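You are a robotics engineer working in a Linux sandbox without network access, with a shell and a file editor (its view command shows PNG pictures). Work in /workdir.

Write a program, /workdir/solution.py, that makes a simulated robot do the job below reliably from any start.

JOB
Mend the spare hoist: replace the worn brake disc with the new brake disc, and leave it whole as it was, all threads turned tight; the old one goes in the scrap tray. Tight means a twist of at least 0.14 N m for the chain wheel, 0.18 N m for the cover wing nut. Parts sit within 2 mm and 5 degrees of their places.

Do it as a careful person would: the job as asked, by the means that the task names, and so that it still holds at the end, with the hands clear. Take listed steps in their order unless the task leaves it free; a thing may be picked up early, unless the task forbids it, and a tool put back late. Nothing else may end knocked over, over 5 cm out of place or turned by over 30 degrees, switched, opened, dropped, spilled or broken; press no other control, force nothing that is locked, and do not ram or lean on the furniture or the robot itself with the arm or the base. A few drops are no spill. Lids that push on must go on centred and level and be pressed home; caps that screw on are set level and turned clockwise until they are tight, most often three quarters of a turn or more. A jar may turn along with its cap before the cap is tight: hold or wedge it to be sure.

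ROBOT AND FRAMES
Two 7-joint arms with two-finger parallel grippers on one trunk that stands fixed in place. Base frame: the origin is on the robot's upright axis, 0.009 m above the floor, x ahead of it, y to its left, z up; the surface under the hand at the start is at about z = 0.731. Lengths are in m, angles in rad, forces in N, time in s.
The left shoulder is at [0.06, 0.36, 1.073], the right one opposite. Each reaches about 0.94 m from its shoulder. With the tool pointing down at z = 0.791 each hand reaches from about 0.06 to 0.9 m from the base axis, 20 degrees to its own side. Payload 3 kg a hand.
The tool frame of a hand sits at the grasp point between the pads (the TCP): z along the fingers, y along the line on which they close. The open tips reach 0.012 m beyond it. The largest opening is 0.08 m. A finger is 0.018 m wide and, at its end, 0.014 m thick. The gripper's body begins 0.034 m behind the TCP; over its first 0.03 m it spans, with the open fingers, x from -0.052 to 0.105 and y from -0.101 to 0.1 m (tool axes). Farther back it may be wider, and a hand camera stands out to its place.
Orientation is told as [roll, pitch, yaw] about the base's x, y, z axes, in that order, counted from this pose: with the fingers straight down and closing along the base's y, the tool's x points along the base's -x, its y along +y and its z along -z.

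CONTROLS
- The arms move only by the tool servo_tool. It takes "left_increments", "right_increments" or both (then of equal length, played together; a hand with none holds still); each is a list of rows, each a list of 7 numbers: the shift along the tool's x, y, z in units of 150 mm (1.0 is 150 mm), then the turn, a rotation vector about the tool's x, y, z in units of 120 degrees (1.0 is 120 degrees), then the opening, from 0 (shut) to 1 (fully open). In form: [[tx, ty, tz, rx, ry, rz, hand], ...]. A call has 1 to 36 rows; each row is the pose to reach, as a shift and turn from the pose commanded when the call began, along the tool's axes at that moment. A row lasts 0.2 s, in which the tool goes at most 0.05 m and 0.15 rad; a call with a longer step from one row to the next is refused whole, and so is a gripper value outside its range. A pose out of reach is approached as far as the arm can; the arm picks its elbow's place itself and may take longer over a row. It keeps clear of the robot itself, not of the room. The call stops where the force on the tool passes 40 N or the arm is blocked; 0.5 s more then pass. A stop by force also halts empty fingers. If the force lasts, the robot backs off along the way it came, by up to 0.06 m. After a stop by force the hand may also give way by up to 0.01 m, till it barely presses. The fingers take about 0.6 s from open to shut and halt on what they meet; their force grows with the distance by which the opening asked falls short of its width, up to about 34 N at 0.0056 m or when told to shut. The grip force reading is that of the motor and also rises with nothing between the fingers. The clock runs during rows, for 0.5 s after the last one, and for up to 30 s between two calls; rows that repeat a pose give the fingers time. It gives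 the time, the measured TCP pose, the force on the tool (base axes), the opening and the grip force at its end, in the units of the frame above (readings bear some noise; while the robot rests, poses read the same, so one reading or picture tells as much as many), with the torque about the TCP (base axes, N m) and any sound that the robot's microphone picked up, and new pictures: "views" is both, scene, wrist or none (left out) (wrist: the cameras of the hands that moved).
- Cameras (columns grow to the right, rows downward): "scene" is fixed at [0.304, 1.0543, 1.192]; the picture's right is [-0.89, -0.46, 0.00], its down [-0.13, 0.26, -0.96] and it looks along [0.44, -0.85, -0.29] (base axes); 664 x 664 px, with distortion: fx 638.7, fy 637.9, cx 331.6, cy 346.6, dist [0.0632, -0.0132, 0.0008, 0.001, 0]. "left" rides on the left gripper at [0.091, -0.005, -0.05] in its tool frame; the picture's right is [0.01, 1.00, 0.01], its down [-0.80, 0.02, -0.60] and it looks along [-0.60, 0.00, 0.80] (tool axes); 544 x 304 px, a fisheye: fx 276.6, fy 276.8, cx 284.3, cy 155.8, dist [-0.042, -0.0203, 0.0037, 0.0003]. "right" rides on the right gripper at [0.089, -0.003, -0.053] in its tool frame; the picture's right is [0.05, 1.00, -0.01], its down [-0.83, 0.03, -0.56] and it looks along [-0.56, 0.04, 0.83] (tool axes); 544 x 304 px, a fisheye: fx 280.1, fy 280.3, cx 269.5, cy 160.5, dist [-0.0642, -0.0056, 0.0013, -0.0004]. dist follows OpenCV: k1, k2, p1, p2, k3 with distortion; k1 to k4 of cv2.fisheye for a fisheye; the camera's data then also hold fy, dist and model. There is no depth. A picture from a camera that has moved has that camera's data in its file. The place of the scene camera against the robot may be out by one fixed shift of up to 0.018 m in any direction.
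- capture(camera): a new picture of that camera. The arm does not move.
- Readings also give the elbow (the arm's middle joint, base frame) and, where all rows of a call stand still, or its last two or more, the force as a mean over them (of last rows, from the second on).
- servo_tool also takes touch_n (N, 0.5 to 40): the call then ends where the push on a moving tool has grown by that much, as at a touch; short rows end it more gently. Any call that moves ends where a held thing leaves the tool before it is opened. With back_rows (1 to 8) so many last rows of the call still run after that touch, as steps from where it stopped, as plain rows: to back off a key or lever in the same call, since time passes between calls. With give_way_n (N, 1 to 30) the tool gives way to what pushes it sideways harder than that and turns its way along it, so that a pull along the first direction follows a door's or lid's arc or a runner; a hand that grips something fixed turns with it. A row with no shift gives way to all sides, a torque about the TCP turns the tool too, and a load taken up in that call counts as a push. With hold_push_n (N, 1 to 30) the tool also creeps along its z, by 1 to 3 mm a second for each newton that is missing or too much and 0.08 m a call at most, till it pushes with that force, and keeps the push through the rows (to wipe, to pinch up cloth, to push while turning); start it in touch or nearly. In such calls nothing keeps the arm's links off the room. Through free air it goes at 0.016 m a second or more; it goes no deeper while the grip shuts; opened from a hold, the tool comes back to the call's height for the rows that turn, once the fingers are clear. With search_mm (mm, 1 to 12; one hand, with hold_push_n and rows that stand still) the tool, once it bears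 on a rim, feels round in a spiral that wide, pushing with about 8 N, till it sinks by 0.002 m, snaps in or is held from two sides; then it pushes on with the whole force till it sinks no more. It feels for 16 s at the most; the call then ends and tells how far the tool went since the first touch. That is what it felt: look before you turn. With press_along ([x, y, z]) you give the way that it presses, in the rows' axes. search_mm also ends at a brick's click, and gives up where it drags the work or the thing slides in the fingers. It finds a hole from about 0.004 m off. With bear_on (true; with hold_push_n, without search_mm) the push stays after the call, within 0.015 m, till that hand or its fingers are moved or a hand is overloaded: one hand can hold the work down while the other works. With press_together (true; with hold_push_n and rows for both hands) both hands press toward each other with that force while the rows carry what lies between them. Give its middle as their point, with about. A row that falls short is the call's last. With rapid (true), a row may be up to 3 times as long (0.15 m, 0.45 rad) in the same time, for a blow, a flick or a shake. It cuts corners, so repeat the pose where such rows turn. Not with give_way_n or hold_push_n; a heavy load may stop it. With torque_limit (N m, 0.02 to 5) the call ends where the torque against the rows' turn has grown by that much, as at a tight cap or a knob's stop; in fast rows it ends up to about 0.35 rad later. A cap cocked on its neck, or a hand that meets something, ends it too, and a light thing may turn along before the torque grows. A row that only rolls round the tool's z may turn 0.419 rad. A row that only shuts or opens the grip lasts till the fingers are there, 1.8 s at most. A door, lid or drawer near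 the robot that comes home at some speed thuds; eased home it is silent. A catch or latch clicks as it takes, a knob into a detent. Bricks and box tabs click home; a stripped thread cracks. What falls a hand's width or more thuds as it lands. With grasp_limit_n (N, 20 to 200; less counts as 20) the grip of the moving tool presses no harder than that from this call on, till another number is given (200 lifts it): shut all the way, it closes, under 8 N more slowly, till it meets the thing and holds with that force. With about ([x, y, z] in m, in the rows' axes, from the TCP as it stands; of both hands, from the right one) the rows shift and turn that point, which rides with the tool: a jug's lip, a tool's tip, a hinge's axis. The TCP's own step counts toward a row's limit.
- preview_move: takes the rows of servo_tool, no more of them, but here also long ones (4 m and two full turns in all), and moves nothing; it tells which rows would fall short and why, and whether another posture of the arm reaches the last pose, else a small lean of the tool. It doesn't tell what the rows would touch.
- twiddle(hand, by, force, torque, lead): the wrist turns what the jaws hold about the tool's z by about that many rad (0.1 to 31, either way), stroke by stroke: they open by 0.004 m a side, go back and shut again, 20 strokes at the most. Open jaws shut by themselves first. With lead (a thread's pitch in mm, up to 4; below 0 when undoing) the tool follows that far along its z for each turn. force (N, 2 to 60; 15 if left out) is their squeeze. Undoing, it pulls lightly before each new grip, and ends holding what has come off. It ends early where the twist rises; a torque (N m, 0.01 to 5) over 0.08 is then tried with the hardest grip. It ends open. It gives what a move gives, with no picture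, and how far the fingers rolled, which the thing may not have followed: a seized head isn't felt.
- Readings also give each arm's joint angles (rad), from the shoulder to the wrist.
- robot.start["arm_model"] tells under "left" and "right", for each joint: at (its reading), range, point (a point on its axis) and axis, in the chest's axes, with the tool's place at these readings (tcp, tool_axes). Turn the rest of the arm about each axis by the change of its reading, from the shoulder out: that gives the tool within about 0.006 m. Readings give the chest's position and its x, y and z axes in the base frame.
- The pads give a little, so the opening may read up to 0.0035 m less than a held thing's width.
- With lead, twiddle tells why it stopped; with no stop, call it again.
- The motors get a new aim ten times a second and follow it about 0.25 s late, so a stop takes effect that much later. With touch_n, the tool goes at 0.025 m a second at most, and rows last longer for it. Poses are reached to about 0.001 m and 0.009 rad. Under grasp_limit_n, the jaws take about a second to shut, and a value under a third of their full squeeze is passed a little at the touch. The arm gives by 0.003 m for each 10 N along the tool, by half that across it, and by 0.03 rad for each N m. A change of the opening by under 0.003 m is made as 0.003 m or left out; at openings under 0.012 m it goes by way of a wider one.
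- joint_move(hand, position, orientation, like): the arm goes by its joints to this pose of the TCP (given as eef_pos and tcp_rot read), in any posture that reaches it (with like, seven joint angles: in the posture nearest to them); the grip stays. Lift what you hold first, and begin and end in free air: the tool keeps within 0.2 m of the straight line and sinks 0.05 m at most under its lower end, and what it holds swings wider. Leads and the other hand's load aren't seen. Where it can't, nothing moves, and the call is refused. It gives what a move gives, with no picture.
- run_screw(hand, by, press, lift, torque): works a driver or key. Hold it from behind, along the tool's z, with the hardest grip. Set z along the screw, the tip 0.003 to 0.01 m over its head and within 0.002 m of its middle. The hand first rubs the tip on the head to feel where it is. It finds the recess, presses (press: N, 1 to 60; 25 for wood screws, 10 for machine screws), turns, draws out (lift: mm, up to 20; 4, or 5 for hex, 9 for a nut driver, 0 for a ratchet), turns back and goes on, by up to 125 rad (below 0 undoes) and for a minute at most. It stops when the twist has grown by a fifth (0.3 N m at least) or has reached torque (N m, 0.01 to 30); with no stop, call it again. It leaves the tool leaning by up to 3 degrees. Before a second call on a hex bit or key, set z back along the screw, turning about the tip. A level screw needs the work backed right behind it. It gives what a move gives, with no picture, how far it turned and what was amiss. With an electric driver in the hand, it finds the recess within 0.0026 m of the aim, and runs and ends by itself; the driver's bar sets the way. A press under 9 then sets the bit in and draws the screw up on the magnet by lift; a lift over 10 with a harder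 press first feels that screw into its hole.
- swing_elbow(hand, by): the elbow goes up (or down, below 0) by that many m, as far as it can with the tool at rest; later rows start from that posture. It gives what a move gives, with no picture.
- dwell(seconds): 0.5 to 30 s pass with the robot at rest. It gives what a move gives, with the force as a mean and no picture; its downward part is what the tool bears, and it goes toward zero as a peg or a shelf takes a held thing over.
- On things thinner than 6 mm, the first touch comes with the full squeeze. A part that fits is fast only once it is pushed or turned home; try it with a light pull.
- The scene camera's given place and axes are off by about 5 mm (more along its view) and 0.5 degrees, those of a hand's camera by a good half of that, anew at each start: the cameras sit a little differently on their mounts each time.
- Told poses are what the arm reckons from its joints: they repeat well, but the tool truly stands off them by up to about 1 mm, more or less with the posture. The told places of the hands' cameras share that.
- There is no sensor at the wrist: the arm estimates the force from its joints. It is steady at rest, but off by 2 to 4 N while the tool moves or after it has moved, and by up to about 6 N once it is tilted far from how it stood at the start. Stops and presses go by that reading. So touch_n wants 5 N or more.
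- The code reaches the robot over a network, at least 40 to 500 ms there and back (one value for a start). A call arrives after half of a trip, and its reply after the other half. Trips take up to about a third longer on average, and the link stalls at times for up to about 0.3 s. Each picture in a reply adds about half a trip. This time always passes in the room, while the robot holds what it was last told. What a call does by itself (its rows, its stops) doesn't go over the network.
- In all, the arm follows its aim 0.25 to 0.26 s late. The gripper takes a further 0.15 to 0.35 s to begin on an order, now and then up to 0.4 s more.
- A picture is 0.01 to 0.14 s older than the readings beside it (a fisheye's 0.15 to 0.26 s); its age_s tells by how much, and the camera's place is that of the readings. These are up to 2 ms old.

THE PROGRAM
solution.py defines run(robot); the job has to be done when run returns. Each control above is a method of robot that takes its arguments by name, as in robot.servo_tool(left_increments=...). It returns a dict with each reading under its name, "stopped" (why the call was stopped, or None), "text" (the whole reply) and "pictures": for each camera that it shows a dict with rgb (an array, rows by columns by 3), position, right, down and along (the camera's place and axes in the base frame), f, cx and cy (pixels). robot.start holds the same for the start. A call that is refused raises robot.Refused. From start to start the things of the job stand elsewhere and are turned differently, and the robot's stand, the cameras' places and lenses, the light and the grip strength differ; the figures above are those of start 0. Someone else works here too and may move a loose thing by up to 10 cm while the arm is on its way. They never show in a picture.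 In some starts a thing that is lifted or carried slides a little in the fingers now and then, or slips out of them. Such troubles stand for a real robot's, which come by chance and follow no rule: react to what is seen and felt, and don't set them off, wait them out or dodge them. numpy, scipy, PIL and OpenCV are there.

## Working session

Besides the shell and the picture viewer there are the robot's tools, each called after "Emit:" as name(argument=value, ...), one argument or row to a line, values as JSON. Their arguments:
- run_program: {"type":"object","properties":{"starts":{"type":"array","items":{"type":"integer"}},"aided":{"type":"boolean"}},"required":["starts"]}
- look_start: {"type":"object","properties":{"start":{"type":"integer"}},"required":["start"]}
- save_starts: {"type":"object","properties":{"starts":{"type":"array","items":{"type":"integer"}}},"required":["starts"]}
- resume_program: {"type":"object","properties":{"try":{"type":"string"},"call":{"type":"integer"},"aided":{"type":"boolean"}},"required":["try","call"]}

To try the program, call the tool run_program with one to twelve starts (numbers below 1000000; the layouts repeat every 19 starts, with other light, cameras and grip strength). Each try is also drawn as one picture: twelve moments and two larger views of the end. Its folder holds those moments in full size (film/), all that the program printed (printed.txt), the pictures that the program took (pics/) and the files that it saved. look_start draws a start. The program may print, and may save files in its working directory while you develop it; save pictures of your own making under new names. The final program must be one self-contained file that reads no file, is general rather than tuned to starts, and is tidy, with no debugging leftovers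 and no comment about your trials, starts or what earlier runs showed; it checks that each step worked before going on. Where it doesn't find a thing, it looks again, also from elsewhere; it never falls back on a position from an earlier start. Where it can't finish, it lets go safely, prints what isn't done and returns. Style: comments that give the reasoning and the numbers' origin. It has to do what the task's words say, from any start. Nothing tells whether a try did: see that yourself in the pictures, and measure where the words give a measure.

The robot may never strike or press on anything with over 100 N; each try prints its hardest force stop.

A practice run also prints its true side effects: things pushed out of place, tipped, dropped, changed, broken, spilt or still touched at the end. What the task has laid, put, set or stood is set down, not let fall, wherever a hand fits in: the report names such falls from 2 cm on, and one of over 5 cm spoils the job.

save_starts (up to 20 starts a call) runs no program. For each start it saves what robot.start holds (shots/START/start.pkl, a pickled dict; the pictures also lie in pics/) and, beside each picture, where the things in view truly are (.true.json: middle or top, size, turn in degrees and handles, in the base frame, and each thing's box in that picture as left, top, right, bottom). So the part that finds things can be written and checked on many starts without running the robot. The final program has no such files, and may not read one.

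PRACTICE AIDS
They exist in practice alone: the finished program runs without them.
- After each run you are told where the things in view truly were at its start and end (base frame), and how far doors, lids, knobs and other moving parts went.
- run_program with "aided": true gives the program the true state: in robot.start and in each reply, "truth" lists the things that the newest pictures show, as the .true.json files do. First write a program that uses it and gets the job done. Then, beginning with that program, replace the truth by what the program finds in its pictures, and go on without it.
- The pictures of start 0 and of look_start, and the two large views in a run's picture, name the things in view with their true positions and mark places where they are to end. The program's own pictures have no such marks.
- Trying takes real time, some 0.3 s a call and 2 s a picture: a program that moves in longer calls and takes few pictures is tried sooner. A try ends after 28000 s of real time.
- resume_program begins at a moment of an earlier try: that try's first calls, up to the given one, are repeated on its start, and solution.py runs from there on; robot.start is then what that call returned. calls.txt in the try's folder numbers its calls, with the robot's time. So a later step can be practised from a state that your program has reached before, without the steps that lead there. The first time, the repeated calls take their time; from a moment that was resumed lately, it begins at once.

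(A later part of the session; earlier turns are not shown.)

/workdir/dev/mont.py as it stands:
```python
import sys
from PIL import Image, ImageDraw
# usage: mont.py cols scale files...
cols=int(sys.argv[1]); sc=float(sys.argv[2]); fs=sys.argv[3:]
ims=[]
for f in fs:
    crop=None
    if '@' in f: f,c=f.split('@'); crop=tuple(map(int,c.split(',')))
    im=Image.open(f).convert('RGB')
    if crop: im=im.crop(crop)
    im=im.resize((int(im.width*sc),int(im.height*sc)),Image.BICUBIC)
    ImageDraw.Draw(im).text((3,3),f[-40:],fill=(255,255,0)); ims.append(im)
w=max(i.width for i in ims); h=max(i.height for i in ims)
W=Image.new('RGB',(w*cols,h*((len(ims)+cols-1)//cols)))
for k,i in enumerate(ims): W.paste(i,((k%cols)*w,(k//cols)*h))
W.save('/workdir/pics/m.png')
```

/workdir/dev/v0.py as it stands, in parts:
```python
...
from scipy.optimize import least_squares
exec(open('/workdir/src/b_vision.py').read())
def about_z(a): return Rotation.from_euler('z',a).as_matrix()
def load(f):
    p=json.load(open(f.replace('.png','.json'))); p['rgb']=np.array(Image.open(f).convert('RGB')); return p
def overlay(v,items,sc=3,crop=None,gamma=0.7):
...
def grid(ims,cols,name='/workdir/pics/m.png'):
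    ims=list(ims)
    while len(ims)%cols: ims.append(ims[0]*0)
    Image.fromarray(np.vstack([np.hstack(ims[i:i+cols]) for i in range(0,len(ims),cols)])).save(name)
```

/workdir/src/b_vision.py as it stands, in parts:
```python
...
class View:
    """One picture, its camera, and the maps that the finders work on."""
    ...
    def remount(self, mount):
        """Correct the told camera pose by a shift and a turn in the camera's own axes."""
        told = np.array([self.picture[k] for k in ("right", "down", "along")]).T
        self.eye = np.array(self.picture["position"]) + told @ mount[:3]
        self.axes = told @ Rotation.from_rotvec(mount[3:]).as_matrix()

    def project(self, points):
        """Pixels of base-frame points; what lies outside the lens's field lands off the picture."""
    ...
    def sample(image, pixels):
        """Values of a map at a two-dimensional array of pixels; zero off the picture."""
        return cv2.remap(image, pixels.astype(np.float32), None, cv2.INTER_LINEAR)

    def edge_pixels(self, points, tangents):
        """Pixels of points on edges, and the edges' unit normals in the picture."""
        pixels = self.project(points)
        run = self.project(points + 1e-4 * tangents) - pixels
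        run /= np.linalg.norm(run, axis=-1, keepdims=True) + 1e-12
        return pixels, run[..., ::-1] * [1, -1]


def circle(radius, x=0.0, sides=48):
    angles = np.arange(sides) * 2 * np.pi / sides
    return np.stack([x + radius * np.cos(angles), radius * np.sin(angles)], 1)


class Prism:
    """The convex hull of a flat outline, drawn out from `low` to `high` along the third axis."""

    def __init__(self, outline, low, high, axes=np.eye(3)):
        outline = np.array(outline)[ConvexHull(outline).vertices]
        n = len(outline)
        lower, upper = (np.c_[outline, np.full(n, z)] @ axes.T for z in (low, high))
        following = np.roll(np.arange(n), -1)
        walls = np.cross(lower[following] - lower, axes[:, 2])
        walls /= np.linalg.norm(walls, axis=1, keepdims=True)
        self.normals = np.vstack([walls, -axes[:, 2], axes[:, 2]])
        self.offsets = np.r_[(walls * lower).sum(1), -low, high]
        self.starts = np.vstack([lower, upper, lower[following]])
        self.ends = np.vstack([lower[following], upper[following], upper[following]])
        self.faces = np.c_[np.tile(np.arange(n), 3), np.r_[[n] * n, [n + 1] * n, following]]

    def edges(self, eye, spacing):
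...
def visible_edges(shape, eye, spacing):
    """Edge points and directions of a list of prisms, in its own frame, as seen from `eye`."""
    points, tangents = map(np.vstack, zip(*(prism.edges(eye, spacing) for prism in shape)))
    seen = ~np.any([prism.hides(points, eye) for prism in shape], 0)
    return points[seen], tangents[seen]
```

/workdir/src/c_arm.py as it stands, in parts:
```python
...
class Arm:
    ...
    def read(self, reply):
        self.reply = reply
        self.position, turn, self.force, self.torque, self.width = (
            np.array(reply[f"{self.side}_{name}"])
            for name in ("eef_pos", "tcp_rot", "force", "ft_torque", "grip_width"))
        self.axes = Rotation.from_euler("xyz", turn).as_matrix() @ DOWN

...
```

View /workdir/pics/m.png

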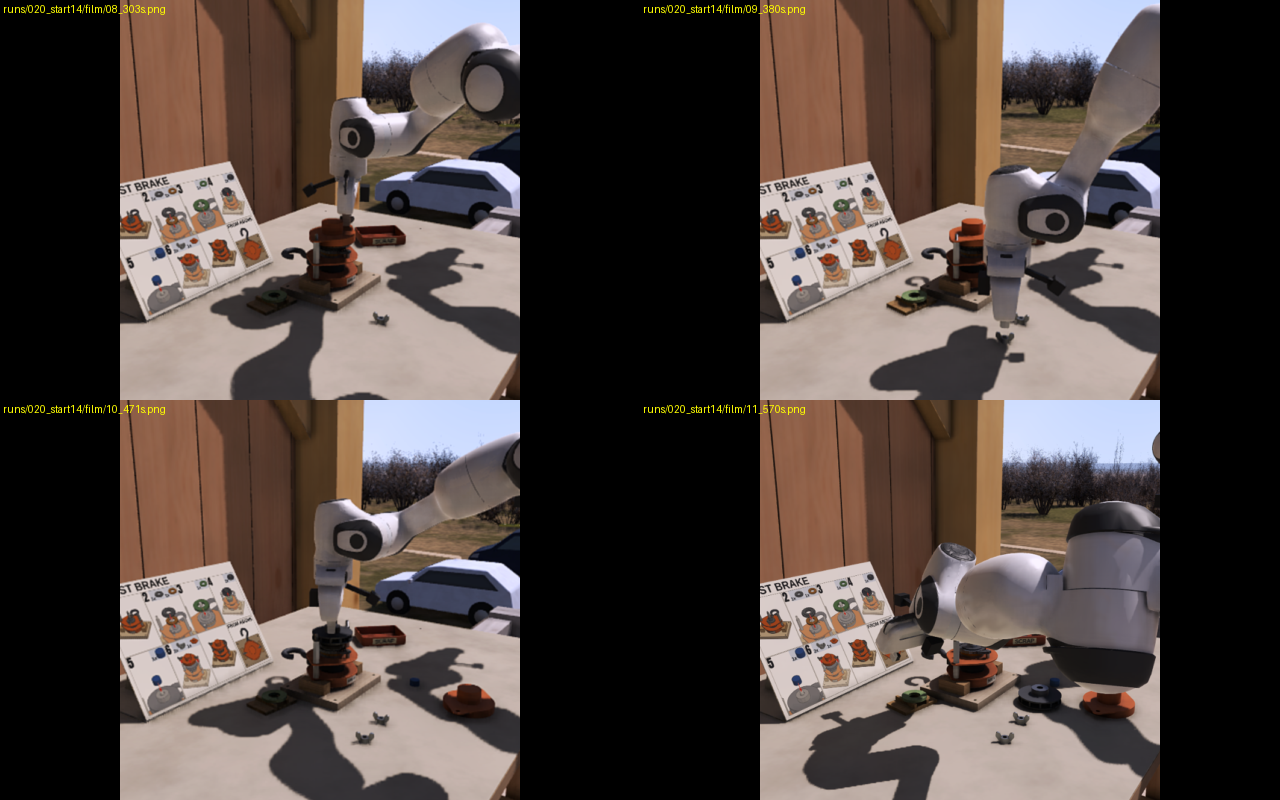

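```bash
cd /workdir && python3 dev/mont.py 4 0.72 $(for r in 019_start6 020_start{1,2,3,4,5,9,12,14}; do echo runs/$r/pics/002_left.png runs/$r/pics/004_right.png; done); python3 - <<'E'
import json,glob,numpy as np
for r in ['019_start6']+['020_start%d'%k for k in (1,2,3,4,5,9,12,14)]:
    L=json.load(open(f'runs/{r}/looks.json')); T={}
    for l in L[::-1]:
        for o in l['truth']: T[o['name']]=o
    print(r,[(k[:9],T[k]['centre'][:2],T[k]['yaw'],T[k]['size']) for k in ('hoist leaflet','disc rest') if k in T])
print(T.keys())
E
```

```text
019_start6 [('hoist lea', [0.957, 0.175], -91.0, [0.425, 0.195, 0.269]), ('disc rest', [0.604, 0.172], -127.0, [0.097, 0.065, 0.018])]
020_start1 [('hoist lea', [0.969, 0.222], -86.0, [0.434, 0.199, 0.274]), ('disc rest', [0.585, 0.236], -123.0, [0.097, 0.073, 0.017])]
020_start2 [('hoist lea', [0.9, 0.217], -81.0, [0.399, 0.183, 0.252]), ('disc rest', [0.731, 0.224], -72.0, [0.096, 0.068, 0.016])]
020_start3 [('hoist lea', [1.035, 0.21], -111.0, [0.45, 0.206, 0.284]), ('disc rest', [0.703, 0.089], -100.0, [0.085, 0.065, 0.016])]
020_start4 [('hoist lea', [0.988, 0.256], -68.0, [0.451, 0.207, 0.285]), ('disc rest', [0.619, 0.255], -60.0, [0.095, 0.071, 0.018])]
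020_start5 [('hoist lea', [1.065, 0.049], -115.0, [0.405, 0.185, 0.256]), ('disc rest', [0.849, 0.18], -106.0, [0.088, 0.07, 0.016])]
020_start9 [('hoist lea', [0.914, 0.362], -84.0, [0.452, 0.207, 0.286]), ('disc rest', [0.568, 0.263], -123.0, [0.09, 0.072, 0.017])]
020_start12 [('hoist lea', [0.994, 0.407], -95.0, [0.452, 0.207, 0.286]), ('disc rest', [0.627, 0.247], -111.0, [0.088, 0.07, 0.017])]
020_start14 [('hoist lea', [1.055, 0.21], -96.0, [0.413, 0.19, 0.261]), ('disc rest', [0.803, 0.235], -106.0, [0.092, 0.065, 0.017])]
dict_keys(['bronze backing ring', 'ratchet', 'new brake disc', 'hoist cover', 'chain wheel', 'shaft cap', 'cover wing nut', 'worn brake disc', 'hoist scrap', 'scrap tray', 'disc rest', 'hoist leaflet'])
```

View /workdir/pics/m.png

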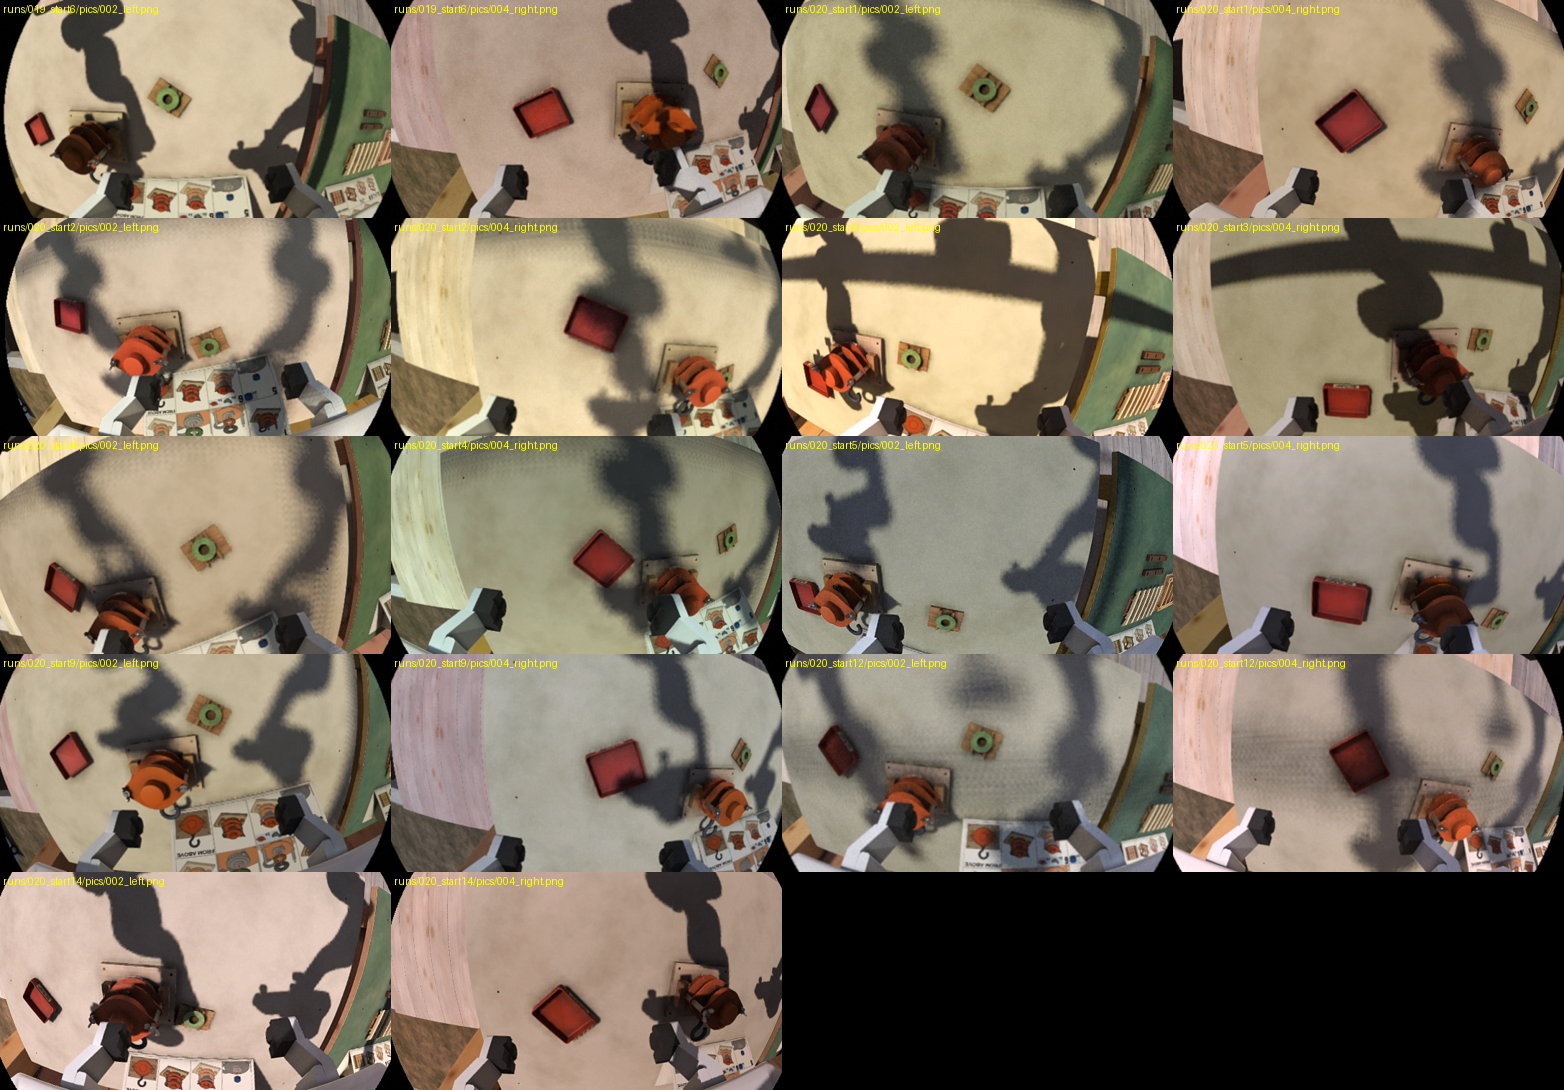

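```bash
cd /workdir && python3 dev/mont.py 4 0.72 $(ls runs/020_start2/pics/*.png | sed -n '6,12p;19,40p')
```

```text
(no output)
```

View /workdir/pics/m.png

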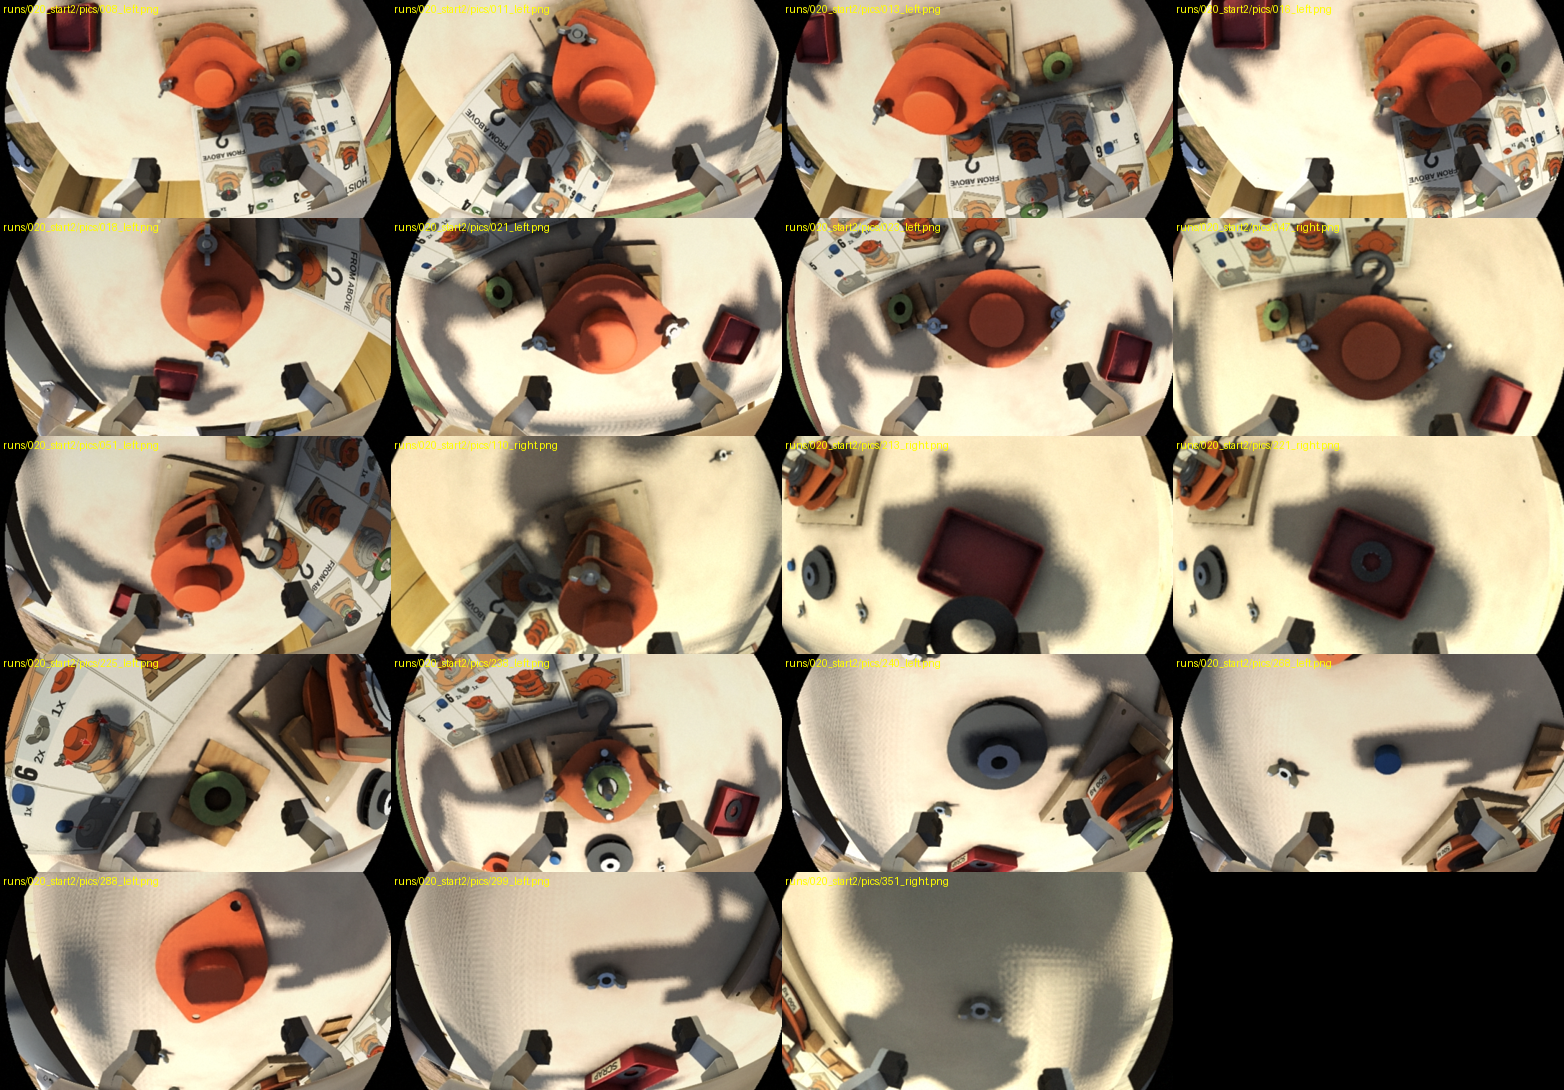

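```bash
cd /workdir && cat dev/m1.py; python3 - <<'E'
import json
L=json.load(open('/workdir/runs/020_start2/looks.json'))
for l in L[-11:]:
    print(l['tag'],[(o['name'],o['centre'],o['size'],o['yaw'],o['foot_top_z']) for o in l['truth'] if l['tag'].split()[-1:] and l['tag'].split()[-1] in o['name']])
E
python3 dev/mont.py 3 3 runs/020_start2/pics/240_left.png@215,45,385,200 runs/020_start2/pics/225_left.png@220,120,390,275 runs/020_start2/pics/238_left.png@215,110,385,265  runs/020_start2/pics/268_left.png@215,70,385,225 runs/020_start2/pics/221_right.png@185,100,365,255 runs/020_start2/pics/299_left.png@215,70,385,225
```

```text
exec(open('/workdir/dev/v0.py').read())
def cover(R=0.0525,r=0.0115,e=0.0635,Rd=0.025,zp=0.0167,Rs=0.0522):
    return [Prism(np.vstack([circle(R),circle(r,e),circle(r,-e)]),zp-0.002,zp),Prism(circle(Rs),0,zp-0.001),Prism(circle(Rd),zp-0.001,0.0435)]
UP=np.array([[1,0,0],[0,0,-1],[0,1,0]],float)
wing=np.array([(0.006,0.001),(0.013,0.006),(0.0172,0.013),(0.0165,0.017),(0.013,0.0188),(0.010,0.017),(0.006,0.009)])
nut=[Prism(circle(0.008),0,0.01),Prism(circle(0.004),0.0099,0.01),Prism(wing,-0.0018,0.0018,UP),Prism(wing*[-1,1],-0.0018,0.0018,UP)]
fs=['002_start0/pics/002','002_start0/pics/006','002_start0/pics/008','002_start0/pics/011','003_start0/pics/021','005_start0/pics/181']
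ims=[]
for f in fs:
    v=View(load('/workdir/runs/'+f+'_left.png'))
    ims.append(overlay(v,[(cover(),np.array([0.732,0.1333,0.8463]),about_z(np.radians(-84.7)),0.98),(nut,np.array([0.7263,0.1955,0.864]),about_z(np.radians(176)),0.98),(nut,np.array([0.738,0.0715,0.863]),about_z(np.radians(-91)),0.98)],sc=2,crop=(660,520)))
grid(ims,3)
wing nut [('cover wing nut', [0.703, 0.121, 0.873], [0.033, 0.016, 0.018], -95.0, [0.864, 0.882]), ('cover wing nut', [0.705, -0.003, 0.873], [0.033, 0.016, 0.018], -41.0, [0.864, 0.883])]
wing nut [('cover wing nut', [0.494, -0.052, 0.742], [0.033, 0.016, 0.018], 17.0, [0.733, 0.752]), ('cover wing nut', [0.705, -0.003, 0.873], [0.033, 0.016, 0.018], -41.0, [0.864, 0.883])]
tray [('scrap tray', [0.594, -0.226, 0.748], [0.132, 0.102, 0.029], -107.0, [0.733, 0.763])]
tray [('scrap tray', [0.595, -0.226, 0.748], [0.132, 0.102, 0.029], -107.0, [0.733, 0.763])]
new disc [('new brake disc', [0.734, 0.224, 0.752], [0.052, 0.052, 0.006], -74.0, [0.749, 0.755]), ('worn brake disc', [0.597, -0.226, 0.74], [0.052, 0.052, 0.006], -105.0, [0.737, 0.743]), ('disc rest', [0.731, 0.224, 0.741], [0.096, 0.068, 0.016], -72.0, [0.733, 0.749])]
 []
chain wheel [('chain wheel', [0.535, 0.059, 0.75], [0.09, 0.09, 0.033], -131.0, [0.733, 0.766])]
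shaft cap [('shaft cap', [0.534, 0.17, 0.74], [0.022, 0.022, 0.014], -90.0, [0.733, 0.747])]
cover [('hoist cover', [0.473, 0.308, 0.754], [0.146, 0.102, 0.042], -89.0, [0.733, 0.775]), ('cover wing nut', [0.494, -0.052, 0.742], [0.033, 0.016, 0.018], 17.0, [0.733, 0.752]), ('cover wing nut', [0.443, 0.129, 0.742], [0.033, 0.016, 0.018], -21.0, [0.733, 0.752])]
wing nut [('cover wing nut', [0.494, -0.052, 0.742], [0.033, 0.016, 0.018], 17.0, [0.733, 0.752]), ('cover wing nut', [0.443, 0.129, 0.742], [0.033, 0.016, 0.018], -21.0, [0.733, 0.752])]
wing nut [('cover wing nut', [0.703, 0.121, 0.872], [0.033, 0.016, 0.018], 12.0, [0.863, 0.881]), ('cover wing nut', [0.443, 0.129, 0.742], [0.033, 0.016, 0.018], -21.0, [0.733, 0.752])]
```

View /workdir/pics/m.png

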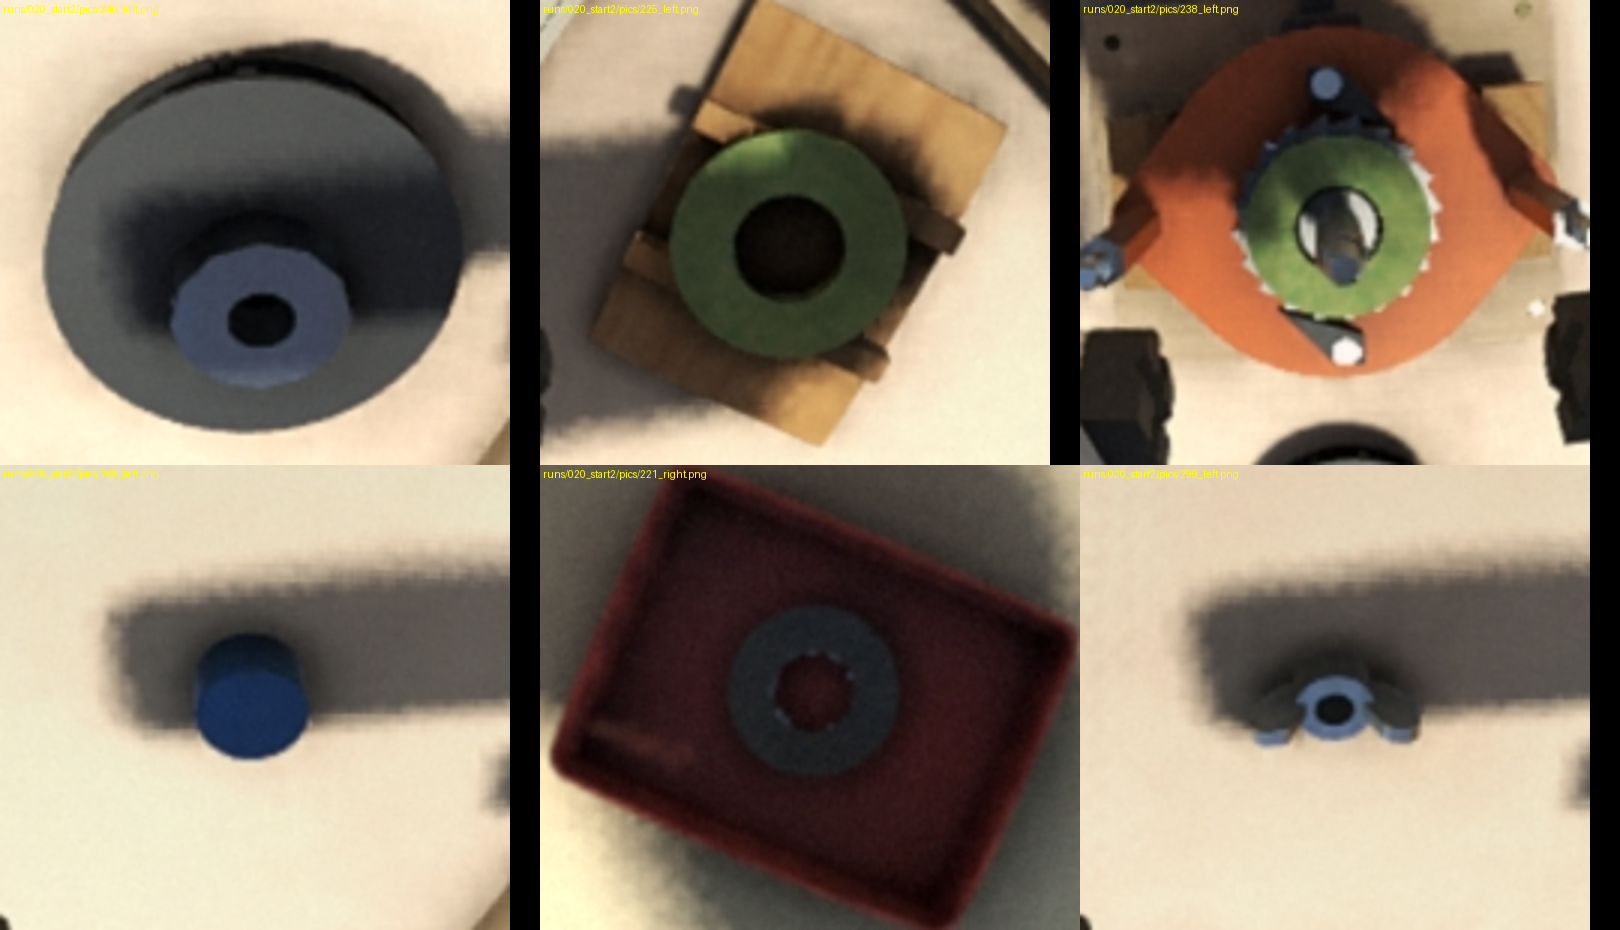

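```bash
cd /workdir && cat >> src/b_vision.py <<'E'


def edges_at(view, shape, place, yaw, scale):
    """A shape's visible edge points, in its own frame and some 3 pixels apart, when it stands at `place`."""
    eye = (view.eye - place) @ about_z(yaw) / scale
    return visible_edges(shape, eye, 3 * np.linalg.norm(eye) / view.picture["f"])


def grid_about(centre, span, step):
    """A level square of points, rows by columns by 3."""
    marks = step * np.arange(-round(span / step), round(span / step) + 1)
    return centre + np.dstack([*np.meshgrid(marks, marks), np.zeros((len(marks),) * 2)])


def match(views, shape, scale, centre, span, yaws):
    """The merit (up to 1), place and yaw at which a shape's edges are best borne out by the views."""
    step = 2 * np.linalg.norm(views[0].eye - centre) / views[0].picture["f"]
    places = grid_about(centre, span, step).reshape(-1, 3)
    merits = np.zeros((len(yaws), len(places)))
    for merit, yaw in zip(merits, yaws):
        for view in views:
            points, tangents = (a @ about_z(yaw).T for a in edges_at(view, shape, centre, yaw, scale))
            few = slice(None, None, len(points) // 100 + 1)
            _, normals = view.edge_pixels(centre + scale * points[few], tangents[few])
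            merit += view.contrast(view.project(places[:, None] + scale * points[few]), normals).mean(1) / len(views)
    turn, spot = np.unravel_index(merits.argmax(), merits.shape)
    return merits.max(), places[spot], yaws[turn]


def fit(views, shape, guess, slack):
    """Draw a shape onto the edges in the views, to a fraction of a pixel.

    `guess` is [x, y, z, yaw, scale], followed by the camera's mount if that is
    to be found too; `slack` tells how far each of these is likely to be off.
    """
    def misses(change, marks):
        state = guess + slack * change
        result = [change]
        for view, (points, targets, normals) in zip(views, marks):
            if len(state) > 5:
                view.remount(state[5:])
            pixels = view.project(state[:3] + state[4] * points @ about_z(state[3]).T)
            miss = ((pixels - targets) * normals).sum(1)
            result.append(np.sign(miss) * np.sqrt(np.log1p(4 * miss ** 2)) / 2)  # A stray edge counts little.
        return np.concatenate(result)

    change, slack = np.zeros(len(guess)), np.array(slack)
    for reach in (5, 4, 3, 2, 2):
        state, marks = guess + slack * change, []
        for view in views:
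            points, tangents = edges_at(view, shape, state[:3], *state[3:5])
            turn = about_z(state[3]).T
            pixels, normals = view.edge_pixels(state[:3] + state[4] * points @ turn, tangents @ turn)
            targets, found = view.nearest_edges(pixels, normals, reach)
            marks.append((points[found], targets[found], normals[found]))
        change = least_squares(misses, change, args=(marks,), max_nfev=20).x
    return guess + slack * change
E
python3 - <<'E'
s=open('/workdir/src/b_vision.py').read()
s=s.replace('''        return pixels, run[..., ::-1] * [1, -1]
''','''        return pixels, run[..., ::-1] * [1, -1]

    def steepness(self, pixels, normals):
        """How fast the colour changes at these pixels: along the normals, and at right angles to them."""
        xx, xy, yy = np.moveaxis(self.sample(self.slopes, pixels), -1, 0)
        x, y = normals.T
        across = xx * x * x + 2 * xy * x * y + yy * y * y
        return np.sqrt(np.maximum([across, xx + yy - across], 0))

    def contrast(self, pixels, normals):
        """Near 1 on a clear edge with that normal, about 0 on plain ground and in clutter."""
        across, along = self.steepness(pixels, normals)
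        return (across - along) / (across + along + 0.03)

    def nearest_edges(self, pixels, normals, reach):
        """The steepest point within `reach` pixels along each normal, and whether it is an edge."""
        offsets = np.arange(-reach, reach + 0.5)
        across, along = self.steepness(pixels + offsets[:, None, None] * normals, normals)
        best, each = across[1:-1].argmax(0) + 1, np.arange(len(pixels))
        before, peak, after = (across[best + k, each] for k in (-1, 0, 1))
        found = (peak > np.maximum(before, after)) & (peak > 2 * along[best, each] + 0.01)
        summit = offsets[best] + (after - before) / np.maximum(4 * peak - 2 * before - 2 * after, 1e-6)
        return pixels + summit[:, None] * normals, found
''')
open('/workdir/src/b_vision.py','w').write(s)
E
cat > dev/v1.py <<'E'
exec(open('/workdir/dev/v0.py').read())
import os,time
np.set_printoptions(precision=2,suppress=True,linewidth=200)
UP=np.array([0,0,1.])
def looks(run):
    L=json.load(open(f'/workdir/runs/{run}/looks.json'))
    fs=[f for f in sorted(glob.glob(f'/workdir/runs/{run}/pics/*.png')) if '/000_' not in f]
    assert len(fs)==len(L),(len(fs),len(L))
    for f,l in zip(fs,L): l['file']=f
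    return L
def tru(T,name,near=None):
    c=[o for o in T if o['name']==name]
    if not c: return None
    o=c[0] if near is None else min(c,key=lambda o:np.linalg.norm(np.array(o['centre'])[:2]-near[:2]))
    return np.r_[o['centre'][:2],o['foot_top_z'][0],np.radians(o['yaw']),o['size'][0]]
RUNS=['019_start6']+['020_start%d'%k for k in (1,2,3,4,5,9,12,14)]
def cover(R=0.0525,r=0.0115,e=0.0635,Rd=0.025,zp=0.0167,Rs=0.0522):
    return [Prism(np.vstack([circle(R),circle(r,e),circle(r,-e)]),zp-0.002,zp),Prism(circle(Rs),0,zp-0.001),Prism(circle(Rd),zp-0.001,0.0435)]
E
cat > dev/f1.py <<'E'
exec(open('/workdir/dev/v1.py').read())
C=cover()
for run in RUNS:
    L=looks(run); T=sum((l['truth'] for l in L[:6]),[]); t=tru(T,'hoist cover'); t[4]/=0.15
    for side in ('left','right'):
        V=[View(load(l['file'])) for l in L if l['tag']=='survey' and l['side']==side]
        t0=time.time()
        g=t[:3]+np.r_[np.random.uniform(-.025,.025,2),0]
        m,p,y=max((match(V[:1],C,1.0,np.r_[g[:2],z],0.04,np.radians(np.arange(0,180,6))) for z in (0.84,0.855,0.87)),key=lambda a:a[0])
        t1=time.time()
        y-=np.pi
        r=fit(V,C,np.r_[p,y,1.0,np.zeros(6)],[.01,.01,.02,.1,.04]+[.003]*3+[.006]*3)
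        print(run,side[0],'match %.2f'%m,(p-t[:3])*1000,'%.1f'%np.degrees(y-t[3]),'fit',(r[:3]-t[:3])*1000,'%.1f %.3f %.3f'%(np.degrees(r[3]-t[3]),r[4],t[4]),r[5:8]*1000,np.degrees(r[8:]),'%.1f %.1f'%(t1-t0,time.time()-t1))
E
python3 dev/f1.py
```

```text
019_start6 l match 0.46 [-10.85   1.71  16.  ] -1.0 fit [-10.52  -0.51   3.5 ] 0.4 1.035 1.040 [-1.39 -4.08 -2.03] [-0.01 -0.1  -0.1 ] 1.1 0.4
019_start6 r match 0.40 [-1.89 -3.98  1.  ] -1.0 fit [-0.73 -0.02 -1.32] 0.0 1.034 1.040 [ 5.08 -0.99 -1.15] [-0.15 -0.42  0.2 ] 0.8 0.5
020_start1 l match 0.42 [  4.08  -1.8  -15.  ] 3.0 fit [ 0.17 -0.58 -1.51] -0.4 0.964 0.967 [-0.3  -1.07  1.67] [-0.64  0.38  0.25] 1.0 0.5
020_start1 r match 0.44 [  6.82   3.29 -15.  ] -3.0 fit [  6.74   2.48 -14.56] -0.1 0.965 0.967 [ 0.56 -1.45 13.64] [-0.08  0.16 -0.2 ] 0.9 0.5
020_start2 l match 0.43 [ 2.12 -1.29 -8.  ] -1.0 fit [-0.4   0.75 -2.68] -0.3 0.973 0.973 [ 1.26 -0.9  -3.82] [-0.35  0.11 -0.01] 0.9 0.5
020_start2 r match 0.50 [ 4.74  0.84 -8.  ] -1.0 fit [ 3.88  0.02 -2.06] 0.0 0.970 0.973 [-0.23  1.27  1.25] [-0.21 -0.14  0.07] 0.9 0.5
020_start3 l match 0.47 [  6.35  -1.07 -16.  ] -2.0 fit [ 4.62 -1.11  1.17] -0.6 0.971 0.967 [ 0.21  4.93 -0.95] [-0.44 -0.06 -0.06] 0.9 0.4
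020_start3 r match 0.50 [  5.99   1.73 -16.  ] -2.0 fit [ 5.23  1.83 -4.15] -0.5 0.964 0.967 [0.64 2.44 1.75] [-0.43  0.14 -0.22] 0.9 0.5
020_start4 l match 0.41 [  8.52  -2.44 -14.  ] -1.0 fit [ 5.6  -2.13  0.61] -0.5 0.975 0.973 [-0.4   2.16  0.46] [-0.34  0.5   0.05] 1.2 0.4
020_start4 r match 0.41 [-3.55  0.52  1.  ] -1.0 fit [-0.23  0.12 -0.98] -0.3 0.971 0.973 [-0.39  2.11  3.86] [-0.13 -0.    0.06] 0.9 0.4
020_start5 l match 0.54 [  3.63   1.6  -16.  ] 0.0 fit [-0.9   0.36 -1.56] 0.0 0.972 0.973 [-1.75  0.31 -2.11] [-0.65  0.02  0.03] 0.8 0.5
020_start5 r match 0.50 [-2.69 -0.92 -1.  ] 0.0 fit [-1.04  0.36 -0.66] -0.1 0.970 0.973 [2.11 0.01 4.54] [-0.31 -0.29  0.02] 1.0 0.4
020_start9 l match 0.51 [ 1.4  -1.77 -6.  ] -1.0 fit [-0.37 -0.4  -1.33] 0.5 0.973 0.973 [ 1.3   0.47 -3.  ] [-0.34  0.12  0.08] 1.0 0.4
020_start9 r match 0.48 [ 3.14  2.58 -6.  ] -1.0 fit [-0.27 -0.07 -1.05] 0.3 0.973 0.973 [-4.06 -0.   -0.85] [-0.14  0.43 -0.16] 0.9 0.5
020_start12 l match 0.46 [ 2.14  2.11 -5.  ] 0.0 fit [ 1.16  0.53 -1.96] -0.4 0.969 0.967 [0.35 0.46 1.2 ] [-0.19 -0.48  0.13] 0.8 0.4
020_start12 r match 0.42 [  9.05   0.38 -20.  ] 0.0 fit [ 4.64 -0.51 -8.04] 0.2 0.963 0.967 [-0.19  1.55  1.5 ] [-0.23  0.05 -0.15] 0.8 0.4
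020_start14 l match 0.47 [-4.5  -0.16  2.  ] 1.0 fit [-0.57  0.56 -0.45] 0.4 1.035 1.033 [-0.66  0.75  2.45] [-0.28  0.02  0.06] 0.9 0.4
020_start14 r match 0.53 [-2.76 -0.29  2.  ] 1.0 fit [-0.64  0.68 -0.32] 0.6 1.031 1.033 [-0.29  1.17 -1.77] [ 0.04 -0.08 -0.18] 0.8 0.4
```

```bash
cd /workdir && cat > dev/f2.py <<'E'
exec(open('/workdir/dev/v1.py').read())
import re,pickle
C=cover(); out=[]; ims=[]
for run in RUNS:
    L=looks(run); T=sum((l['truth'] for l in L[:6]),[]); t=tru(T,'hoist cover'); t[4]/=0.15
    w=[l for l in open(f'runs/{run}/log.txt') if l.startswith('## dome')][0].replace('[',' ').replace(']',' ').split(); H=float(w[3])+float(w[6])
    for side in ('left','right'):
        F=[l['file'] for l in L if l['tag']=='survey' and l['side']==side]
        V=[View(load(f)) for f in F]
        t0=time.time()
        g=t[:3]+np.r_[np.random.uniform(-.01,.01,2),0]
        m,p,y,s=max((match(V,C,s,np.r_[g[:2],H-0.0435*s],0.015,t[3]+np.radians([-5,-2,1,4]))+(s,) for s in (0.96,1,1.04)),key=lambda a:a[0])
        t1=time.time()
        r=np.r_[p,y,s,np.zeros(6)]
        for k in range(2):
            r=fit(V,C,np.r_[r[:2],H-0.0435*r[4],r[3:5],r[5:]],[.01,.01,.0005,.1,.04]+[.003]*3+[.006]*3)
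        print(run,side[0],'match %.2f'%m,(p-t[:3])*1000,'%.1f'%np.degrees(y-t[3]),'fit',(r[:3]-[*t[:2],H-0.0435*r[4]])*1000,'%.1f %.3f %.3f'%(np.degrees(r[3]-t[3]),r[4],t[4]),r[5:8]*1000,np.degrees(r[8:]),'%.1f %.1f'%(t1-t0,time.time()-t1))
        out.append((run,side,F,r,H,t))
        if run in('020_start4','020_start9') and side=='left': ims+=[overlay(v,[(C,r[:3],about_z(r[3]),r[4])],sc=2,crop=(520,420)) for v in V[1:]]
pickle.dump(out,open('dev/fits.pkl','wb'))
grid(ims,3)
E
python3 dev/f2.py
```

```text
019_start6 l match 0.32 [-3.08  1.05 -0.24] -2.0 fit [-0.95 -0.52 -0.53] 0.2 1.034 1.040 [-1.43  1.35  7.01] [-0.07 -0.1   0.01] 0.1 0.8
019_start6 r match 0.27 [ 0.53 -2.4  -0.24] -2.0 fit [-0.68 -0.01 -1.06] 0.1 1.034 1.040 [ 5.38 -0.93 -1.16] [-0.18 -0.49  0.21] 0.2 0.9
020_start1 l match 0.35 [ 0.15 -1.23 -0.46] -2.0 fit [ 0.1  -0.58 -0.48] -0.5 0.965 0.967 [-0.32 -1.1   1.33] [-0.69  0.39  0.26] 0.2 0.8
020_start1 r match 0.36 [ 0.2  -0.11 -0.46] 1.0 fit [-0.1  -0.27 -0.52] -0.2 0.963 0.967 [-3.15 -0.54 -0.61] [-0.22  0.24 -0.13] 0.2 0.8
020_start2 l match 0.36 [-0.61 -0.09 -0.86] 1.0 fit [-0.47  0.74 -0.8 ] -0.3 0.973 0.973 [ 1.21 -0.74 -4.24] [-0.37  0.12 -0.01] 0.2 0.9
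020_start2 r match 0.45 [ 0.51 -0.02 -0.86] 1.0 fit [-0.41  0.08 -0.15] -0.0 0.969 0.973 [ 0.34 -2.39 -1.13] [-0.29 -0.16  0.19] 0.2 1.0
020_start3 l match 0.42 [-1.61 -1.9   0.34] 1.0 fit [-0.96 -1.31 -1.14] -0.7 0.968 0.967 [ 0.97 -0.95 -1.04] [-0.45 -0.14  0.17] 0.2 1.0
020_start3 r match 0.37 [-0.36  1.42  0.34] 1.0 fit [-0.36 -0.06 -0.88] -0.5 0.965 0.967 [-1.42 -0.24 -4.09] [-0.42  0.11 -0.18] 0.2 0.8
020_start4 l match 0.30 [ 1.74 -3.71  0.44] 1.0 fit [-0.19 -0.19  0.  ] -0.4 0.976 0.973 [ 1.08 -3.85 -1.5 ] [-0.43  0.45 -0.  ] 0.2 0.9
020_start4 r match 0.31 [ 1.3   1.29 -3.04] -2.0 fit [-0.26  0.12 -0.76] -0.3 0.970 0.973 [-0.41  2.23  3.78] [-0.12  0.    0.05] 0.2 0.8
020_start5 l match 0.27 [-1.12  1.2  -2.4 ] 1.0 fit [-0.9   0.37 -0.29] 0.0 0.972 0.973 [-1.81  0.24 -2.19] [-0.68  0.04  0.02] 0.2 0.8
020_start5 r match 0.42 [-1.59 -0.18 -2.4 ] -2.0 fit [-1.03  0.35  0.29] -0.2 0.970 0.973 [ 2.17 -0.1   4.67] [-0.33 -0.3   0.02] 0.2 0.7
020_start9 l match 0.35 [-0.99 -0.64 -0.06] 1.0 fit [-0.4  -0.4  -0.47] 0.5 0.973 0.973 [ 1.28  0.53 -3.19] [-0.36  0.13  0.09] 0.2 0.7
020_start9 r match 0.34 [-0.26  1.61 -0.06] 1.0 fit [-0.32 -0.07 -0.3 ] 0.3 0.972 0.973 [-4.3   0.08 -0.87] [-0.14  0.5  -0.21] 0.2 0.7
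020_start12 l match 0.32 [ 1.22  1.79 -1.7 ] 1.0 fit [ 1.1   0.53 -1.2 ] -0.4 0.968 0.967 [0.52 0.75 0.9 ] [-0.16 -0.53  0.13] 0.2 0.7
020_start12 r match 0.27 [-1.91 -0.29  0.04] -2.0 fit [-0.36  0.1  -2.07] 0.1 0.962 0.967 [ 0.1   0.64 -5.55] [-0.29  0.29 -0.18] 0.1 0.6
020_start14 l match 0.34 [-1.93  0.08 -0.64] 1.0 fit [-0.57  0.56 -0.03] 0.4 1.035 1.033 [-0.66  0.71  2.45] [-0.29  0.02  0.06] 0.2 0.8
020_start14 r match 0.43 [-0.81  1.25 -0.64] 1.0 fit [-0.65  0.68 -0.04] 0.7 1.031 1.033 [-0.29  1.23 -1.79] [ 0.05 -0.08 -0.19] 0.2 0.7
```

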